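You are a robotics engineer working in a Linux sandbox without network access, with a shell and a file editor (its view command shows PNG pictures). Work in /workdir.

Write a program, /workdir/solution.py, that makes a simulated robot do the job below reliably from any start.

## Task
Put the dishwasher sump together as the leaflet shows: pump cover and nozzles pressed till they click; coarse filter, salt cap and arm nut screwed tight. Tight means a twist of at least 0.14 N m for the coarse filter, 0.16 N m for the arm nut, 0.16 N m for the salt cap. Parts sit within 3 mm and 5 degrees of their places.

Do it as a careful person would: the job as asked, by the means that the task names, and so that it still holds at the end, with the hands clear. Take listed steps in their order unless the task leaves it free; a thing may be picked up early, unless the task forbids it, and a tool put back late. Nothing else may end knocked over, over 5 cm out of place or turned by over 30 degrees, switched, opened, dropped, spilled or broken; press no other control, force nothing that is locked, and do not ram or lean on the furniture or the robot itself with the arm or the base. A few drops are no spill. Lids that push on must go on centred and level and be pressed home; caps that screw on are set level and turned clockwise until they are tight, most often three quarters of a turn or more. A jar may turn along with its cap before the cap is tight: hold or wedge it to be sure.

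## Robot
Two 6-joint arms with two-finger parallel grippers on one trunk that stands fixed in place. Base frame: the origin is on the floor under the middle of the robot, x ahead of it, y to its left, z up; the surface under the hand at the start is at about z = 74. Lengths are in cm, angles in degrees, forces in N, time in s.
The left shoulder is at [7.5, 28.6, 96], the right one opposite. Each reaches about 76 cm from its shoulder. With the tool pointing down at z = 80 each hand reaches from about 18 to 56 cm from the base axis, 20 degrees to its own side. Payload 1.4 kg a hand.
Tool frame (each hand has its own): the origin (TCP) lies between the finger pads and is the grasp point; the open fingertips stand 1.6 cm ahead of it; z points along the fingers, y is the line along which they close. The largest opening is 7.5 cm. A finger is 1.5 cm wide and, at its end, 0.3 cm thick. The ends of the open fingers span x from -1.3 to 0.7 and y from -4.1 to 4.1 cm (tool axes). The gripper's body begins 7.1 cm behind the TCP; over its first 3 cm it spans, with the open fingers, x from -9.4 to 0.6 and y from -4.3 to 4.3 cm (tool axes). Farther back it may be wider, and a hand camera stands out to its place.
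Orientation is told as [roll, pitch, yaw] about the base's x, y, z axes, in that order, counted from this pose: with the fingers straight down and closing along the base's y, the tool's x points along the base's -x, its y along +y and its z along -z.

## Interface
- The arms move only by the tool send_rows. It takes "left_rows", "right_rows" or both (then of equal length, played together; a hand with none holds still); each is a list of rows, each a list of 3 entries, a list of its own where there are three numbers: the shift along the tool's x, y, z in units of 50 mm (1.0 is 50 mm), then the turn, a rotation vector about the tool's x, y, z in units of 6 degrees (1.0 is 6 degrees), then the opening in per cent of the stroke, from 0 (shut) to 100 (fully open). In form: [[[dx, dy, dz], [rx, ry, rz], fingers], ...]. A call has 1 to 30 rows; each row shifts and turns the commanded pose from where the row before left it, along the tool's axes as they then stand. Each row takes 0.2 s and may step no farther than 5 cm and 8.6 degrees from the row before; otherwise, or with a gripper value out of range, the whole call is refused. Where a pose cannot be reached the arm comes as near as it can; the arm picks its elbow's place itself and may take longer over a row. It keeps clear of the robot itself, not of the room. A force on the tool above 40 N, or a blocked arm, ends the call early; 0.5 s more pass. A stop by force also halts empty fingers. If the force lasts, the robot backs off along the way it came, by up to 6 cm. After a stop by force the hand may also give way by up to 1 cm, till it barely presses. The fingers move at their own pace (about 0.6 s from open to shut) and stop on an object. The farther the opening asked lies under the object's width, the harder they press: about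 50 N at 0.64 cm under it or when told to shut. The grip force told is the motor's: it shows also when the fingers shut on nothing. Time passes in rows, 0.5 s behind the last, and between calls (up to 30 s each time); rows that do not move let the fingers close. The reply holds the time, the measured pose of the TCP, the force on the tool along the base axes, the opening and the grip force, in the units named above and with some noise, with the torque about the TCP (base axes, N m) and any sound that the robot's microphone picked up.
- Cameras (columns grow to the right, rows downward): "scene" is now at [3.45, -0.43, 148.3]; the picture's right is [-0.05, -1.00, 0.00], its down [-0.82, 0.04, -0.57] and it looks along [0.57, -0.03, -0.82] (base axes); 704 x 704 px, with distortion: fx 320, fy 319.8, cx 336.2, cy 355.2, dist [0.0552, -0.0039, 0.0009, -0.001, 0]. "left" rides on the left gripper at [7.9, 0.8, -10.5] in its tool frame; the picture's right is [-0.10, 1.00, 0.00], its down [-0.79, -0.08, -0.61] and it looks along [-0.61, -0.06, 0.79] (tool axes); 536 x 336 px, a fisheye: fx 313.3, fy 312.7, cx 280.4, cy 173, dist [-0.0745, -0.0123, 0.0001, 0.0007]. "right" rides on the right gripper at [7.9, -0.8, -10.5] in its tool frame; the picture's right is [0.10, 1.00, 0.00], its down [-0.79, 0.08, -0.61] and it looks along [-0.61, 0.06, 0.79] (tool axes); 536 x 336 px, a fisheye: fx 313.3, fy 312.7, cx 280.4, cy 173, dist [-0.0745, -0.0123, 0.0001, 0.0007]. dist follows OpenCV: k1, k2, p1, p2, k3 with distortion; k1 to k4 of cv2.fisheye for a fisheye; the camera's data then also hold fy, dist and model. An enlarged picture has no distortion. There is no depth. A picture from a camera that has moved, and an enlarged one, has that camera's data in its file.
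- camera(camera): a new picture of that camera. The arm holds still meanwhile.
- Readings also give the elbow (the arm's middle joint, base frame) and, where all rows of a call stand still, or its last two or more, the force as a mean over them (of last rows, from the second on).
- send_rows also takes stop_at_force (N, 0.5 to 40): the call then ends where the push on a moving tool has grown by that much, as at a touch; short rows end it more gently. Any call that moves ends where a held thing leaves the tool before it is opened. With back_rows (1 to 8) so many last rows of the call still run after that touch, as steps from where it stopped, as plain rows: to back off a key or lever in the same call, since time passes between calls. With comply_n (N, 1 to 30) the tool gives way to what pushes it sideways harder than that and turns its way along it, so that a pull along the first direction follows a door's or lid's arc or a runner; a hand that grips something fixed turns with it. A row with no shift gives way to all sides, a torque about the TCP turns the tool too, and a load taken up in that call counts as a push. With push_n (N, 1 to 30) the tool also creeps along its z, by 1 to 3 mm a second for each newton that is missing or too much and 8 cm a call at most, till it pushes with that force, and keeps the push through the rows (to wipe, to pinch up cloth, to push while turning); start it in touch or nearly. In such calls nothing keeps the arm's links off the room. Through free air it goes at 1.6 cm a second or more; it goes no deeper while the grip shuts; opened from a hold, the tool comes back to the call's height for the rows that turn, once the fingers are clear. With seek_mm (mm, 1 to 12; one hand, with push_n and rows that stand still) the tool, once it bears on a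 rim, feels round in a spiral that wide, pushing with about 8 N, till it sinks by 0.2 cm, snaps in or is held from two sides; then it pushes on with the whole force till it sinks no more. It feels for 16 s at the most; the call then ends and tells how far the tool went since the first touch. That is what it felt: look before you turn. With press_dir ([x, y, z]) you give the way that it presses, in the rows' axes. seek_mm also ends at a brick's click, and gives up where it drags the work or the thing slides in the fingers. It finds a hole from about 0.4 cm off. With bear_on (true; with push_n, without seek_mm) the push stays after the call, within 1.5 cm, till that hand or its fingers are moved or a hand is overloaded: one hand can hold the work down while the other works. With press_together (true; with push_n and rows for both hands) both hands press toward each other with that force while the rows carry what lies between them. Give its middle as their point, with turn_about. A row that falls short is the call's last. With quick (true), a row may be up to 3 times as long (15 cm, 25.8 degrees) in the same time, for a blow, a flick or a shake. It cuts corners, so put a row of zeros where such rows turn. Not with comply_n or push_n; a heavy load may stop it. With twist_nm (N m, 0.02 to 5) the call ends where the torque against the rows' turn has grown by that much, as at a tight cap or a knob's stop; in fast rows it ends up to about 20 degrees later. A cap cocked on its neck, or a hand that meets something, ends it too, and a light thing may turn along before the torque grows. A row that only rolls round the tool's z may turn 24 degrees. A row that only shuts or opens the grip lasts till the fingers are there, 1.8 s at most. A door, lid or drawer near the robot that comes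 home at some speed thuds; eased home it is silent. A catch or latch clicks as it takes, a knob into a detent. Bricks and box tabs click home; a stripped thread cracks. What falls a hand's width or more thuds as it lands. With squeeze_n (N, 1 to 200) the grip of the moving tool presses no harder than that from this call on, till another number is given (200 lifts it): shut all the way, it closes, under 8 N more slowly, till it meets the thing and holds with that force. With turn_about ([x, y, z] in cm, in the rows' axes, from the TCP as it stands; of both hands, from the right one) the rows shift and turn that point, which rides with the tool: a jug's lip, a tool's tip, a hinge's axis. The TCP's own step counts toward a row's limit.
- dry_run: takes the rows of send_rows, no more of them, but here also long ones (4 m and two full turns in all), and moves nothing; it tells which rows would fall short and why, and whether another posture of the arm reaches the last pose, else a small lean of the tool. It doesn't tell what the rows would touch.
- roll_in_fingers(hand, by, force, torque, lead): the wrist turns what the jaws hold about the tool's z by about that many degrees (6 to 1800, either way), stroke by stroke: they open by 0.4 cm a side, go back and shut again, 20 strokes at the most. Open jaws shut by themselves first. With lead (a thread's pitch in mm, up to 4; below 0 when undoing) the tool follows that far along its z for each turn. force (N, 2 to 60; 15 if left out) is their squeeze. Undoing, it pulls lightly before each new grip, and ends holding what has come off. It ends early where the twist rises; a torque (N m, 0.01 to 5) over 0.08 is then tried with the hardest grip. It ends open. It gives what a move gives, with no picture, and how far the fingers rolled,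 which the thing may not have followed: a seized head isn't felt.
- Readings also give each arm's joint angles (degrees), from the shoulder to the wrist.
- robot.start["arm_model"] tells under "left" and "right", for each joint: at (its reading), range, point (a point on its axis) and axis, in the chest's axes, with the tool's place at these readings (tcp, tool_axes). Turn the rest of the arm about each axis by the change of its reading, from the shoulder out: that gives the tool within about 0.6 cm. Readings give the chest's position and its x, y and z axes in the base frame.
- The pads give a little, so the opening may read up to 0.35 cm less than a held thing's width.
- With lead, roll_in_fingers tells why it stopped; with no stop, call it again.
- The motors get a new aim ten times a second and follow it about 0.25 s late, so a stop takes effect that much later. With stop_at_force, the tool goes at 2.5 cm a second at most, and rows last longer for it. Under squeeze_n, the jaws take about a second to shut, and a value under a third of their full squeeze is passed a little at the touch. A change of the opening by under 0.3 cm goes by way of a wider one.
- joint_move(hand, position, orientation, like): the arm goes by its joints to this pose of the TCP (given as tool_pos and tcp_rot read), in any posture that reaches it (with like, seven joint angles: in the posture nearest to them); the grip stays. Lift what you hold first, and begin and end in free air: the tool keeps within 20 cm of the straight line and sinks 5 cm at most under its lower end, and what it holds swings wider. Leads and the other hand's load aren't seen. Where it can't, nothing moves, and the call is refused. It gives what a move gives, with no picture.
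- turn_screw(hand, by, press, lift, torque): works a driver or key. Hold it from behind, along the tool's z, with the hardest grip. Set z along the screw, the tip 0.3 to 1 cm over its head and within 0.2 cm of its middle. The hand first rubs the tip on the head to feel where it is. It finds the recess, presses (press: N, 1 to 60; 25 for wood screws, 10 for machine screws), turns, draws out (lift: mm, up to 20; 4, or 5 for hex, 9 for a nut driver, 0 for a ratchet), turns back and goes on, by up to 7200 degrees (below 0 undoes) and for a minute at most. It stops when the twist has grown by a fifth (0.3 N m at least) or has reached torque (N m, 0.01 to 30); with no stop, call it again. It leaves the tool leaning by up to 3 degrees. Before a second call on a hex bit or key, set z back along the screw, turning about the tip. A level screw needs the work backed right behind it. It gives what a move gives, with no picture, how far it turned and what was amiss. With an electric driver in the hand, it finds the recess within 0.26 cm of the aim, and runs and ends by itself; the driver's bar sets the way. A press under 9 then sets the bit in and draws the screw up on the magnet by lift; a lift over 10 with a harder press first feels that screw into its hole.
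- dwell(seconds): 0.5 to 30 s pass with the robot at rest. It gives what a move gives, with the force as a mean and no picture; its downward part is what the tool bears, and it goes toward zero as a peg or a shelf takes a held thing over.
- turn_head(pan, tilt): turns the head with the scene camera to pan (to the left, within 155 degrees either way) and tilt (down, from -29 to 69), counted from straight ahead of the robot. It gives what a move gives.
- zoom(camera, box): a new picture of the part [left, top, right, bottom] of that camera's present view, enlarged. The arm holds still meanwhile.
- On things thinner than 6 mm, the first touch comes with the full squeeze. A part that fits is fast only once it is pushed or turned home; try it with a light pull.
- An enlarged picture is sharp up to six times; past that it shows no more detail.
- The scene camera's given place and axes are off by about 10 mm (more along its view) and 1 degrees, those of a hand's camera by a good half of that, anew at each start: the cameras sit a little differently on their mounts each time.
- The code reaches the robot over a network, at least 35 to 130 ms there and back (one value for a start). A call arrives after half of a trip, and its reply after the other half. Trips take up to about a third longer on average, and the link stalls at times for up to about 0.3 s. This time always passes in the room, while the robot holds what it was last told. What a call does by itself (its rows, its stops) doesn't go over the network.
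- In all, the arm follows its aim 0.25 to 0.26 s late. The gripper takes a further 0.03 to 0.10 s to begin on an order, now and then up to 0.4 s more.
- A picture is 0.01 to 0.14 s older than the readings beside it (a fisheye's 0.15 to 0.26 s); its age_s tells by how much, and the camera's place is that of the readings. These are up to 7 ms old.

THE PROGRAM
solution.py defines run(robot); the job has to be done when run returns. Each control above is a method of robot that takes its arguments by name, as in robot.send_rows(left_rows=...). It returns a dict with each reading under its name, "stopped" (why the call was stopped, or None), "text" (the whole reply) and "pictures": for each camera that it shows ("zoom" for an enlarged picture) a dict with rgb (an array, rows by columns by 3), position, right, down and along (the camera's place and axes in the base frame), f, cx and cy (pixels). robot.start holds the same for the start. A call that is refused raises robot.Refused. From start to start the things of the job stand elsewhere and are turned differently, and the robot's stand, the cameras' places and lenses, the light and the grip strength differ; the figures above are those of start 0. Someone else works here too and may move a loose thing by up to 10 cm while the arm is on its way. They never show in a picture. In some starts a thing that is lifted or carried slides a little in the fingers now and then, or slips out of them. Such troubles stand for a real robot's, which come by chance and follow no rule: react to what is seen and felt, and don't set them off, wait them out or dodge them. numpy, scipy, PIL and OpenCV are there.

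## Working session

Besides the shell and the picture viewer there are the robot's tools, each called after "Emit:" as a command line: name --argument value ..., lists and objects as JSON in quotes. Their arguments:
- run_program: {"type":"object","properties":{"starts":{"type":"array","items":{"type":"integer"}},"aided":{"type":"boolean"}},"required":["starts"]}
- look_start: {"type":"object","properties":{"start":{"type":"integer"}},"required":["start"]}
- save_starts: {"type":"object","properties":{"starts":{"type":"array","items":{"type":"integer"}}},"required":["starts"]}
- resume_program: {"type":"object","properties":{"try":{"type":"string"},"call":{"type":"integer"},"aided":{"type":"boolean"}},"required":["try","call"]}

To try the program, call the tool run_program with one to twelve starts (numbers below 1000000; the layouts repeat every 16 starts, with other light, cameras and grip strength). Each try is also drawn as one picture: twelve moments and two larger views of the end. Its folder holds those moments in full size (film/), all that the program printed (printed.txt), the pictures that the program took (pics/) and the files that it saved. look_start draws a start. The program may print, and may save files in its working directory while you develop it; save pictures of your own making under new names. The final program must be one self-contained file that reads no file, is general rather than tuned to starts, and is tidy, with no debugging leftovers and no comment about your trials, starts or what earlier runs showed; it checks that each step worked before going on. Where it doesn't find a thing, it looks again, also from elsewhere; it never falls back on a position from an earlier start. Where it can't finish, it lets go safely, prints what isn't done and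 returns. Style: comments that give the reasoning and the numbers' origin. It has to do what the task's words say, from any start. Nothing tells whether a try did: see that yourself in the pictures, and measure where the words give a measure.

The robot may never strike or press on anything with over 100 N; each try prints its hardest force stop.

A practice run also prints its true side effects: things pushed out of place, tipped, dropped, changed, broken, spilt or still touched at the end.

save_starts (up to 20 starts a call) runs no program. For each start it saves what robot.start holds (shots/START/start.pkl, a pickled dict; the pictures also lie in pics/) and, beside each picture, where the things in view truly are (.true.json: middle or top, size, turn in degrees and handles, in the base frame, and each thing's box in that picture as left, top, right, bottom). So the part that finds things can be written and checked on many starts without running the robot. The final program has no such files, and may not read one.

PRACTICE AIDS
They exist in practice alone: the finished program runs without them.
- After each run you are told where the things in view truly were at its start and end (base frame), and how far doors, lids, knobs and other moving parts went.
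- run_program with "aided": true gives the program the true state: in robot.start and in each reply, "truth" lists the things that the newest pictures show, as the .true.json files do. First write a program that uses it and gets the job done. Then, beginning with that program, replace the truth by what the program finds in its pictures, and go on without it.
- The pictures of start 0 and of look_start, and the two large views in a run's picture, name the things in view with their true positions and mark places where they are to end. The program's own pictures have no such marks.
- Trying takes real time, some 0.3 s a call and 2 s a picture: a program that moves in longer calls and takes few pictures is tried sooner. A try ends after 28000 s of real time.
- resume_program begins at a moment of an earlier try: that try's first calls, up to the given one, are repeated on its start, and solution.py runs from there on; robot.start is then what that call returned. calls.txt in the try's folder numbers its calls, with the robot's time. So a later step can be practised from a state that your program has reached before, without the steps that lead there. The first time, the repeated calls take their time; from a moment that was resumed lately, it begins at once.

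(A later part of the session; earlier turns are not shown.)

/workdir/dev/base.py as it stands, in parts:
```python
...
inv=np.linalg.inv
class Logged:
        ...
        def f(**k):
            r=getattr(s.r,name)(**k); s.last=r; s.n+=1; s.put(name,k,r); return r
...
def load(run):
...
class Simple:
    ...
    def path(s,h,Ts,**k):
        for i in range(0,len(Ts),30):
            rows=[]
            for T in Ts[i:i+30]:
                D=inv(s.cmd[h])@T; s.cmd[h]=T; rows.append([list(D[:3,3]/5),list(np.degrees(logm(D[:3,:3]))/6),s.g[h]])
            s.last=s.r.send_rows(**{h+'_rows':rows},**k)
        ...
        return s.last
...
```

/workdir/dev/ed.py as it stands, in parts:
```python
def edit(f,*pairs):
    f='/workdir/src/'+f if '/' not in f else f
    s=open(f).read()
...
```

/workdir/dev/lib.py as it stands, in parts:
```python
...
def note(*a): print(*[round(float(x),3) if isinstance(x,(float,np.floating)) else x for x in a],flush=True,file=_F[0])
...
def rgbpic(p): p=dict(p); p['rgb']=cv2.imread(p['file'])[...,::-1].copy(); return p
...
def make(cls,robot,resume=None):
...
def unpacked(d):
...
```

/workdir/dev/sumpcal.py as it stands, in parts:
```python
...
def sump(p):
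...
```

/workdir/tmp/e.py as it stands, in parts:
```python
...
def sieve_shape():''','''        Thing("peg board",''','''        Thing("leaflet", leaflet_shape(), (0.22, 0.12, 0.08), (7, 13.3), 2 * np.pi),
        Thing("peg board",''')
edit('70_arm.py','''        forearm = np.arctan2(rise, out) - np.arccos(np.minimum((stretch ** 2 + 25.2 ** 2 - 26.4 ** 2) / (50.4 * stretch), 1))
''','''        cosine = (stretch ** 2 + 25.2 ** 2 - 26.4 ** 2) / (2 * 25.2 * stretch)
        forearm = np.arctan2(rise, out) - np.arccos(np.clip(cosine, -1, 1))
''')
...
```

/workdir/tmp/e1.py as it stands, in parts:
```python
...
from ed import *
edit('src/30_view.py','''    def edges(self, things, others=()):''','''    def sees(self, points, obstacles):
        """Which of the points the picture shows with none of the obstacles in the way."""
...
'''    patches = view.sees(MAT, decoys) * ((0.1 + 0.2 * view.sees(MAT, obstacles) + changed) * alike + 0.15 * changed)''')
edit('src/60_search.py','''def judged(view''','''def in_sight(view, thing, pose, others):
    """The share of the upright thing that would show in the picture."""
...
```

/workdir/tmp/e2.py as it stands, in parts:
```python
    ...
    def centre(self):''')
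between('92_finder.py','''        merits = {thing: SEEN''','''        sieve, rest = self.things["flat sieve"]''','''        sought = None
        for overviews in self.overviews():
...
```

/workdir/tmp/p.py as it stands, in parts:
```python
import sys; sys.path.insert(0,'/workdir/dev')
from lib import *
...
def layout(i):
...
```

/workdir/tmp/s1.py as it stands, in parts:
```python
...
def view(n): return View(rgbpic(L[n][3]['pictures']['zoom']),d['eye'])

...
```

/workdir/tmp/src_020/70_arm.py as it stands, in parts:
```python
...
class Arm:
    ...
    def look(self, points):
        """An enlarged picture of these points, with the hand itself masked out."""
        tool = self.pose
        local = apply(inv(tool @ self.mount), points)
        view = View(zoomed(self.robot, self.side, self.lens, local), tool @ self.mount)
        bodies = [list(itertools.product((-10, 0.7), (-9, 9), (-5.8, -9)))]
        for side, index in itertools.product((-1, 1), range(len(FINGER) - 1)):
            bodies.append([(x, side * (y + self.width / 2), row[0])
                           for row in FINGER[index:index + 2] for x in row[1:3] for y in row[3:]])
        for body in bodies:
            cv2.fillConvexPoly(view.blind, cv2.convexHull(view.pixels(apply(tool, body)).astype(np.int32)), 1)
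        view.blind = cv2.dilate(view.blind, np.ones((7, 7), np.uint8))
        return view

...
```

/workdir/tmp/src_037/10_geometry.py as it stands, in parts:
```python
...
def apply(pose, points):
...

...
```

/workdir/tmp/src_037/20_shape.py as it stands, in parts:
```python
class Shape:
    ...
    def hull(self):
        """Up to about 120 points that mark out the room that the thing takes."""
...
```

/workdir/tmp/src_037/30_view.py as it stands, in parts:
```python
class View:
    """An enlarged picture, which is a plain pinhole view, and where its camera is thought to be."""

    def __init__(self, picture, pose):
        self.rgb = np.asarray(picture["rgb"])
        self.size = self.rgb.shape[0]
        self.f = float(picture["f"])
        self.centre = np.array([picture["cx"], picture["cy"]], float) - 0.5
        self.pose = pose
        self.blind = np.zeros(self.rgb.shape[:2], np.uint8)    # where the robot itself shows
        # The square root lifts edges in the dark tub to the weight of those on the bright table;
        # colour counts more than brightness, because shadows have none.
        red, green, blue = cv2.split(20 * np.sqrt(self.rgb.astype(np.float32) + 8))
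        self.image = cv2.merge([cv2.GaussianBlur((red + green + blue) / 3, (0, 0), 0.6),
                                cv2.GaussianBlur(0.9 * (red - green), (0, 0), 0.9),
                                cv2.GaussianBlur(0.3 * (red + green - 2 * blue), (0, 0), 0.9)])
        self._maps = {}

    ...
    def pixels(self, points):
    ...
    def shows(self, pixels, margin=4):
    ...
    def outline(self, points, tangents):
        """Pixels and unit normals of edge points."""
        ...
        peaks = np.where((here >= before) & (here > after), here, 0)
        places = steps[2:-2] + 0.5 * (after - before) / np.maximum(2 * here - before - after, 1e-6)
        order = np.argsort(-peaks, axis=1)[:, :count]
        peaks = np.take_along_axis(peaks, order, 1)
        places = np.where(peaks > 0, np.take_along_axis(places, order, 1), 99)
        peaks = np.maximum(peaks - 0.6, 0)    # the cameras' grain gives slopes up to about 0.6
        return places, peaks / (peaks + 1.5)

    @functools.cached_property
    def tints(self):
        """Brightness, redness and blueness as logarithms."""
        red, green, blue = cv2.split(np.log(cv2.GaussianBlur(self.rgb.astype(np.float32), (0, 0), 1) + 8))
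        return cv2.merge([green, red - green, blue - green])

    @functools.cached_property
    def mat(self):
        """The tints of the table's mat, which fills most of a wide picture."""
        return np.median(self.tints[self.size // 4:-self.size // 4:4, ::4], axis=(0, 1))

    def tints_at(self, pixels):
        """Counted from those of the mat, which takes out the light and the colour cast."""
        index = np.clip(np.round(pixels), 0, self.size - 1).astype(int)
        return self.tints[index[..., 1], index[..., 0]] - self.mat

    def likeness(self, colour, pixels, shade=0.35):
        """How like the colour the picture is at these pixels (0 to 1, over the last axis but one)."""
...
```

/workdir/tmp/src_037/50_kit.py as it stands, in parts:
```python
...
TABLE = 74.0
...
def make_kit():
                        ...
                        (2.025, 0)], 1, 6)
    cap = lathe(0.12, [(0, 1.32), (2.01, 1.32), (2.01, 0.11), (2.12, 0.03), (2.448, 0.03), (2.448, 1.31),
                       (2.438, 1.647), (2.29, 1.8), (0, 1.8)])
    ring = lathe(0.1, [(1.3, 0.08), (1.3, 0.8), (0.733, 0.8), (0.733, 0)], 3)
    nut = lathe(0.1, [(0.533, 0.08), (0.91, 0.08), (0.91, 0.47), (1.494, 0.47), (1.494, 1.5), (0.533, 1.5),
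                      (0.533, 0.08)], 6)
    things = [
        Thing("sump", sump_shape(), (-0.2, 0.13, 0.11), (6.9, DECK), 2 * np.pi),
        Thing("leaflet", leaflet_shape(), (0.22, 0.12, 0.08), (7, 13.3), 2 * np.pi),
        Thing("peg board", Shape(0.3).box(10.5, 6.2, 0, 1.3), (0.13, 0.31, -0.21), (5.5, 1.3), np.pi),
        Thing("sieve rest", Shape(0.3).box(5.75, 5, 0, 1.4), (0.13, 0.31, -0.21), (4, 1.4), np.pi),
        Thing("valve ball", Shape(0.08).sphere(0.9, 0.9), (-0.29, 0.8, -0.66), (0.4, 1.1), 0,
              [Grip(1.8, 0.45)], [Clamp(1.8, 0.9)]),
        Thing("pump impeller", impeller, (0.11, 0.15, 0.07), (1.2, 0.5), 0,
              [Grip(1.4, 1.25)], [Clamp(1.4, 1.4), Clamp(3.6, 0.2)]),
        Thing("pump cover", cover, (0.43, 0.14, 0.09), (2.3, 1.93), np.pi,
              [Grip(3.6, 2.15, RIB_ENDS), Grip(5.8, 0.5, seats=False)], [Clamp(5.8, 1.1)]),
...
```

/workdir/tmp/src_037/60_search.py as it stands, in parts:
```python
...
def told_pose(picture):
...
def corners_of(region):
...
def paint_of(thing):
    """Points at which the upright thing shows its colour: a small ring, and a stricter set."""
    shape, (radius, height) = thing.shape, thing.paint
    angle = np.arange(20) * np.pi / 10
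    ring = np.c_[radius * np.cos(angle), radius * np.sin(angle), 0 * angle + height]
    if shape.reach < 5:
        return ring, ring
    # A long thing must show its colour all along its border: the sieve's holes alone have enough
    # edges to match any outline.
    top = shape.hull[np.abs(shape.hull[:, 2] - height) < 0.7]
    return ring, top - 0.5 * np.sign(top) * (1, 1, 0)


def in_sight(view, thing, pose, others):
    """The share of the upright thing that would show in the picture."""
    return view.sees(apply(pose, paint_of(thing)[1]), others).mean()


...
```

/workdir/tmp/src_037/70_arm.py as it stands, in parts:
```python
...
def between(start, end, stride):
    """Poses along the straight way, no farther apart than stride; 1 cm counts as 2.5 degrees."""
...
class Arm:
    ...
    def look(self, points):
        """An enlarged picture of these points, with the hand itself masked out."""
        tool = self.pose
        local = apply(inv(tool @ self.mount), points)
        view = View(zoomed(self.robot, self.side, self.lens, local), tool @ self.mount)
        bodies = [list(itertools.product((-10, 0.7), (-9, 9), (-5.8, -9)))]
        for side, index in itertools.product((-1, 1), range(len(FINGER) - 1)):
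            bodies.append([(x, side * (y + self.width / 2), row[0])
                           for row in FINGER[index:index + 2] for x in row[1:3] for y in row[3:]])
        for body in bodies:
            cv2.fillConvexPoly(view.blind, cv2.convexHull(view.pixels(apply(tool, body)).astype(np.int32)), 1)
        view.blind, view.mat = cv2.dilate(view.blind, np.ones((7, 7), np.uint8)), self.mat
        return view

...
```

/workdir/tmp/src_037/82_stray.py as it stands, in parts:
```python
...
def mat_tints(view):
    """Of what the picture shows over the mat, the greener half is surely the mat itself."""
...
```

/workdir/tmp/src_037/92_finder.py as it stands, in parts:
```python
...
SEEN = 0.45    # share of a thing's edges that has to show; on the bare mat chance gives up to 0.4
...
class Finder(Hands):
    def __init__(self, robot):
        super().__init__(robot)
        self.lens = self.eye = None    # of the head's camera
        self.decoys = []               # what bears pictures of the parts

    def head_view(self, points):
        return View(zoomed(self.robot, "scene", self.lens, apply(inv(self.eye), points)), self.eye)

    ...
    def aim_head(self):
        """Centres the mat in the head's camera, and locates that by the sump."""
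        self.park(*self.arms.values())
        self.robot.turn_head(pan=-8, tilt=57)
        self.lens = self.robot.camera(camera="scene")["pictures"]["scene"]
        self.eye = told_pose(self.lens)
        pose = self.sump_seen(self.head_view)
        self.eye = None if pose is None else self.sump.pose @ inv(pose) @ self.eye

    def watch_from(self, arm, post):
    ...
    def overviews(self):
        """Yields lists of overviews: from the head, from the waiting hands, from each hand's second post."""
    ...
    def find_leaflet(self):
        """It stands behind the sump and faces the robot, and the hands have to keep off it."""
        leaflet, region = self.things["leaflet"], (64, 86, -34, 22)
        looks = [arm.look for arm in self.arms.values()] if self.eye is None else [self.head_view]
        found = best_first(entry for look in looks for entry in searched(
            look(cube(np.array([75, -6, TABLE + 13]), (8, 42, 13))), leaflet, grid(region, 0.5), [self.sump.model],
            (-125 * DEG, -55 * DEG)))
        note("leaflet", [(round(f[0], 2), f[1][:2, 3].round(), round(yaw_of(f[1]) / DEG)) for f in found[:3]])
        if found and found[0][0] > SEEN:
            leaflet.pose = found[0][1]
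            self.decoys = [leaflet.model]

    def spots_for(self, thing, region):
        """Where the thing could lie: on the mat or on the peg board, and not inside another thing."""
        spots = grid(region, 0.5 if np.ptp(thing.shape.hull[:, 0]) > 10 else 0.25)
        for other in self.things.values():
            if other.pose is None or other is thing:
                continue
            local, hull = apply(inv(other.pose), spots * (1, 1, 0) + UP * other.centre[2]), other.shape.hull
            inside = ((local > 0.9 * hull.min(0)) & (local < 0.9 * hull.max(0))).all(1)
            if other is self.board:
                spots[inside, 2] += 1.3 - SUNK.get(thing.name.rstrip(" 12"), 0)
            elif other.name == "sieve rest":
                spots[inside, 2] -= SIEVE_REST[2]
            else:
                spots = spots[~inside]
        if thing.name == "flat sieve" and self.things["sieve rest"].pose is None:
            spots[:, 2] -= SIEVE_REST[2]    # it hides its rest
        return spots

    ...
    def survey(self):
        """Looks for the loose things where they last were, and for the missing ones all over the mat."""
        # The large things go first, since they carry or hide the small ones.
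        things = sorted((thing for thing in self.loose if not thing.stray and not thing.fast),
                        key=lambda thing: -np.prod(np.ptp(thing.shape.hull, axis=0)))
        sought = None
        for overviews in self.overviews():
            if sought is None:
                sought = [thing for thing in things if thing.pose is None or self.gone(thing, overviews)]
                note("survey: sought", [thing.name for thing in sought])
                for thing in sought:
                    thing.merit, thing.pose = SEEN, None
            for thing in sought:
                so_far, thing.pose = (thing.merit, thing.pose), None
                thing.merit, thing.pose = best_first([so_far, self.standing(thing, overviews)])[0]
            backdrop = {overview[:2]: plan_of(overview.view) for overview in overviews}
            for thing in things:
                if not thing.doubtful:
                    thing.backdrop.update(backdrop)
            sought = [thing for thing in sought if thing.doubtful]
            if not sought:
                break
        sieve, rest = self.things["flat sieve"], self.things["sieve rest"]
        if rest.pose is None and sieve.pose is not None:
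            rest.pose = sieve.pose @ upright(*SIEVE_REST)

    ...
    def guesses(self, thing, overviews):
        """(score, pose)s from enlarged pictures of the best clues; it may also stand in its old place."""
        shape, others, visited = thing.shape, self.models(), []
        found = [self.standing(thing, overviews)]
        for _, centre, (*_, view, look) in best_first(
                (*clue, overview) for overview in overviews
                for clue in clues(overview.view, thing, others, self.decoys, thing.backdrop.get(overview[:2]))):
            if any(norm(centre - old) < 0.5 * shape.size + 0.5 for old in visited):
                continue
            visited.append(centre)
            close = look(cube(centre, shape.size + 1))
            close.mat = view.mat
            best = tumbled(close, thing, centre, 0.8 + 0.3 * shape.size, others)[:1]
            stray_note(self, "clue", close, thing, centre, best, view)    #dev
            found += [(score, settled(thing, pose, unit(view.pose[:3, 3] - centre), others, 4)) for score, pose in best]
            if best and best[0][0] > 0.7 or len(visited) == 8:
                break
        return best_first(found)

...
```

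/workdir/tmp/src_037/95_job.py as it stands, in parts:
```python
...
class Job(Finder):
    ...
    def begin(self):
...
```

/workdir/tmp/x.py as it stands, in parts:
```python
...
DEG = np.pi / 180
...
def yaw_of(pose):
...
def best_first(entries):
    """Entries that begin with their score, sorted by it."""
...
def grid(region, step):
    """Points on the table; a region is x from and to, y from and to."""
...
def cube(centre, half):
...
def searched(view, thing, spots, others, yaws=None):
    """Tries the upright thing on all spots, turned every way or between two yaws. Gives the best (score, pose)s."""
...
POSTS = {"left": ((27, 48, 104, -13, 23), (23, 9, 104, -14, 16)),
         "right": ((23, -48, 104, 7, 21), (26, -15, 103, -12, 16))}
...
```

View /workdir/tmp/r.jpg

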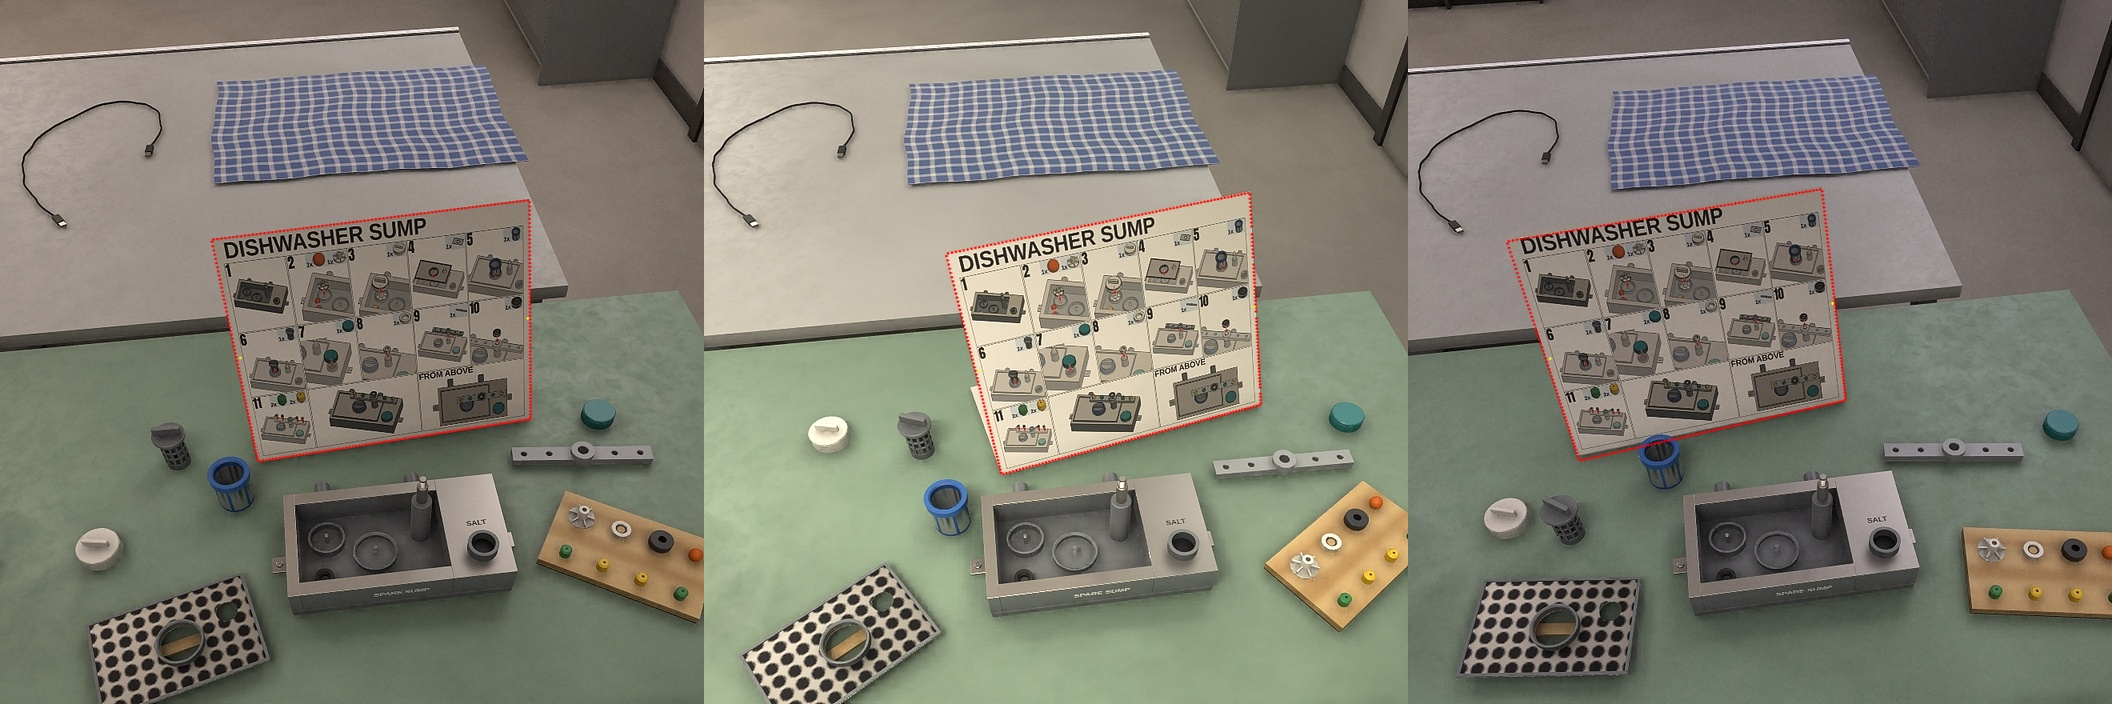

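```bash
cd /workdir; grep -n "\.mat\b\|mat_tints" src/*.py; grep -n "^TABLE\|^UP" src/*.py; cat > tmp/e3.py <<'E'
import sys; sys.path.insert(0,'/workdir/dev')
from ed import *
between('30_view.py','''    @functools.cached_property
    def mat(self):''','''    def tints_at''','')
edit('30_view.py','def __init__(self, picture, pose):','def __init__(self, picture, pose, mat=None):','''        self.pose = pose
''','''        self.pose = pose
        self.mat = mat    # the tints that the table's mat has in this camera
''')
edit('70_arm.py','local), tool @ self.mount)','local), tool @ self.mount, self.mat)','''        view.blind, view.mat = cv2.dilate(view.blind, np.ones((7, 7), np.uint8)), self.mat''','''        view.blind = cv2.dilate(view.blind, np.ones((7, 7), np.uint8))''')
edit('92_finder.py','''        self.lens = self.eye = None    # of the head's camera
        self.decoys = []               # what bears pictures of the parts''','''        self.lens = self.eye = self.mat = None    # of the head's camera
        self.decoys = []                          # what bears pictures of the parts''',
'points)), self.eye)','points)), self.eye, self.mat)',
'''        self.eye = told_pose(self.lens)
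''','''        self.eye = told_pose(self.lens)
        self.mat = mat_tints(self.head_view(corners_of(WHOLE)))
''','''            close.mat = view.mat
''','')
between('60_search.py','''    if shape.reach < 5:
        return ring, ring''','''def in_sight''','''    # A long, flat thing must show its colour all along its border: the sieve's holes alone have
    # enough edges to match any outline.
    border = shape.hull[np.abs(shape.hull[:, 2] - height) < 0.7]
    return ring, ring if shape.reach < 5 or len(border) < 8 else border - 0.5 * np.sign(border) * (1, 1, 0)


''')
E
python tmp/e3.py; cat > tmp/lf2.py <<'E'
import sys; sys.path.insert(0,'/workdir/tmp')
from p import *
K=make_kit(); print({n:len(paint_of(k)[1]) for n,k in K.items() if k.shape.reach>=5})
for n in (0,5,7):
    run=f'runs/037_start{n}'; L=load(run); ck=sorted(glob.glob(run+'/ck_*.pkl'),key=lambda f:int(f.split('_')[-1][:-4]))[0]; N=int(ck.split('_')[-1][:-4]); d=pickle.load(open(ck,'rb'))
    Z=[e for e in L if e[1]=='zoom' and e[2]['camera']=='scene']; p=[e for e in Z if e[0]<=N][-1]
    v=View(rgbpic(p[3]['pictures']['zoom']),d['eye']); v.mat=mat_tints(v); T=layout(n); k=T.things['leaflet']; P=d['things']['sump']@inv(T.sump.pose)@k.pose
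    pts=apply(P,paint_of(k)[1]); print(n,v.likeness(k.colour,v.pixels(pts)),v.tints_at(v.pixels(pts)).mean(0),v.mat)
    for e in [e for e in Z if e[0]>N][:2]:
        w=View(rgbpic(e[3]['pictures']['zoom']),d['eye']); print('   ',mat_tints(w),np.median(w.tints[w.size // 4:-w.size // 4:4, ::4], axis=(0, 1)))
E
python tmp/lf2.py
cat > dev/look2.py <<'E'
import sys; sys.path.insert(0,'/workdir/dev')
from lib import *
import lib
def run(robot):
    J=make(Job,robot); R=J.robot
    J.begin(); J.survey()
    print(*[''.join(w[:3] for w in k.name.split())+'%d'%(100*k.merit) for k in J.loose])
    J.eye=None
    for a in J.arms.values(): J.watch_from(a,POSTS[a.side][0])
    J.find_leaflet()
E
cp dev/look2.py solution.py
```

```text
src/30_view.py:97:        return self.tints[index[..., 1], index[..., 0]] - self.mat
src/70_arm.py:104:        self.mat = None               # the mat's tints, as this camera sees them
src/70_arm.py:251:        view.blind, view.mat = cv2.dilate(view.blind, np.ones((7, 7), np.uint8)), self.mat
src/82_stray.py:22:def mat_tints(view):
src/92_finder.py:53:                arm.mat = mat_tints(arm.look(corners_of(HALVES[arm.side])))
src/92_finder.py:212:            close.mat = view.mat
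src/10_geometry.py:5:UP = np.array([0.0, 0.0, 1.0])
src/50_kit.py:7:TABLE = 74.0
{'sump': 39, 'leaflet': 20, 'peg board': 55, 'sieve rest': 51, 'flat sieve': 104, 'nozzle arm': 68}
0 0.47839920722692236 [-0.16  0.15  0.07] [ 4.82 -0.08 -0.17]
    [ 4.8  -0.08 -0.17] [ 4.81 -0.07 -0.17]
    [ 4.78 -0.08 -0.17] [ 4.77 -0.06 -0.15]
5 0.6934180432645346 [-0.02  0.15  0.08] [ 5.13 -0.11 -0.2 ]
    [ 5.21 -0.1  -0.21] [ 5.19 -0.09 -0.2 ]
    [ 5.07 -0.11 -0.21] [ 5.02 -0.1  -0.19]
7 0.6127167777113728 [-0.06  0.14  0.06] [ 4.82 -0.09 -0.13]
    [ 4.81 -0.1  -0.13] [ 4.81 -0.09 -0.13]
    [ 4.81 -0.09 -0.13] [ 4.78 -0.08 -0.1 ]
```

```bash
cd /workdir; cat > tmp/lf3.py <<'E'
import sys; sys.path.insert(0,'/workdir/tmp')
from p import *
for run in sorted(glob.glob('runs/036_*')):
    d=pickle.load(open(run+'/rounds.pkl','rb')); k=make_kit()['leaflet']; pts=apply(d['leaflet'],paint_of(k)[1]); o=[]
    for i in (2,7):
        v=unpacked(d['rounds'][0][i][2]); px=v.pixels(pts); o.append(v.tints_at(px)[v.shows(px)].mean(0))
    print(run,*o)
E
python tmp/lf3.py
```

```text
runs/036_start0 [-0.09  0.17  0.08] [-0.09  0.11  0.08]
runs/036_start1 [-0.05  0.15  0.08] [0.04 0.11 0.07]
runs/036_start2 [0.25 0.15 0.08] [0.01 0.13 0.08]
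runs/036_start2003 [-0.04  0.16  0.08] [-0.08  0.13  0.09]
runs/036_start3001 [-0.08  0.18  0.09] [-0.01  0.11  0.08]
runs/036_start3004 [-0.08  0.18  0.07] [-0.05  0.11  0.07]
runs/036_start456780 [0.09 0.18 0.09] [-0.03  0.1   0.08]
runs/036_start5 [-0.01  0.17  0.08] [0.04 0.14 0.07]
runs/036_start567891 [0.07 0.16 0.08] [0.07 0.14 0.08]
runs/036_start6 [-0.02  0.14  0.08] [-0.05  0.09  0.07]
runs/036_start7 [-0.05  0.15  0.06] [-0.03  0.11  0.07]
runs/036_start890124 [0.09 0.17 0.08] [0.1  0.11 0.08]
```

```bash
cd /workdir; cat > tmp/e4.py <<'E'
import sys; sys.path.insert(0,'/workdir/dev')
from ed import *
edit('50_kit.py','(0.22, 0.12, 0.08)','(-0.02, 0.14, 0.08)')
between('92_finder.py','''        looks = [arm.look for arm''','''    def spots_for''','''        for overviews in self.overviews():
            views = [look(cube(np.array([75, -6, TABLE + 13]), (8, 42, 13)))
                     for look in dict.fromkeys(overview.look for overview in overviews)]
            found = best_first(entry for view in views for entry in searched(
                view, leaflet, grid(region, 0.5), [self.sump.model], (-125 * DEG, -55 * DEG)))
            note("leaflet", *["%.2f%s%d" % (f[0], f[1][:2, 3].round(), yaw_of(f[1]) / DEG) for f in found[:3]])
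            if found and found[0][0] > SEEN:
                leaflet.pose = found[0][1]
                self.decoys = [leaflet.model]
                return

''')
edit('/workdir/dev/look2.py','''    for a in J.arms.values(): J.watch_from(a,POSTS[a.side][0])
''','')
E
python tmp/e4.py; cp dev/look2.py solution.py; python dev/build.py tmp/x.py
```

```text
unused []
undefined ['trouble']
long [] 2267 lines
```

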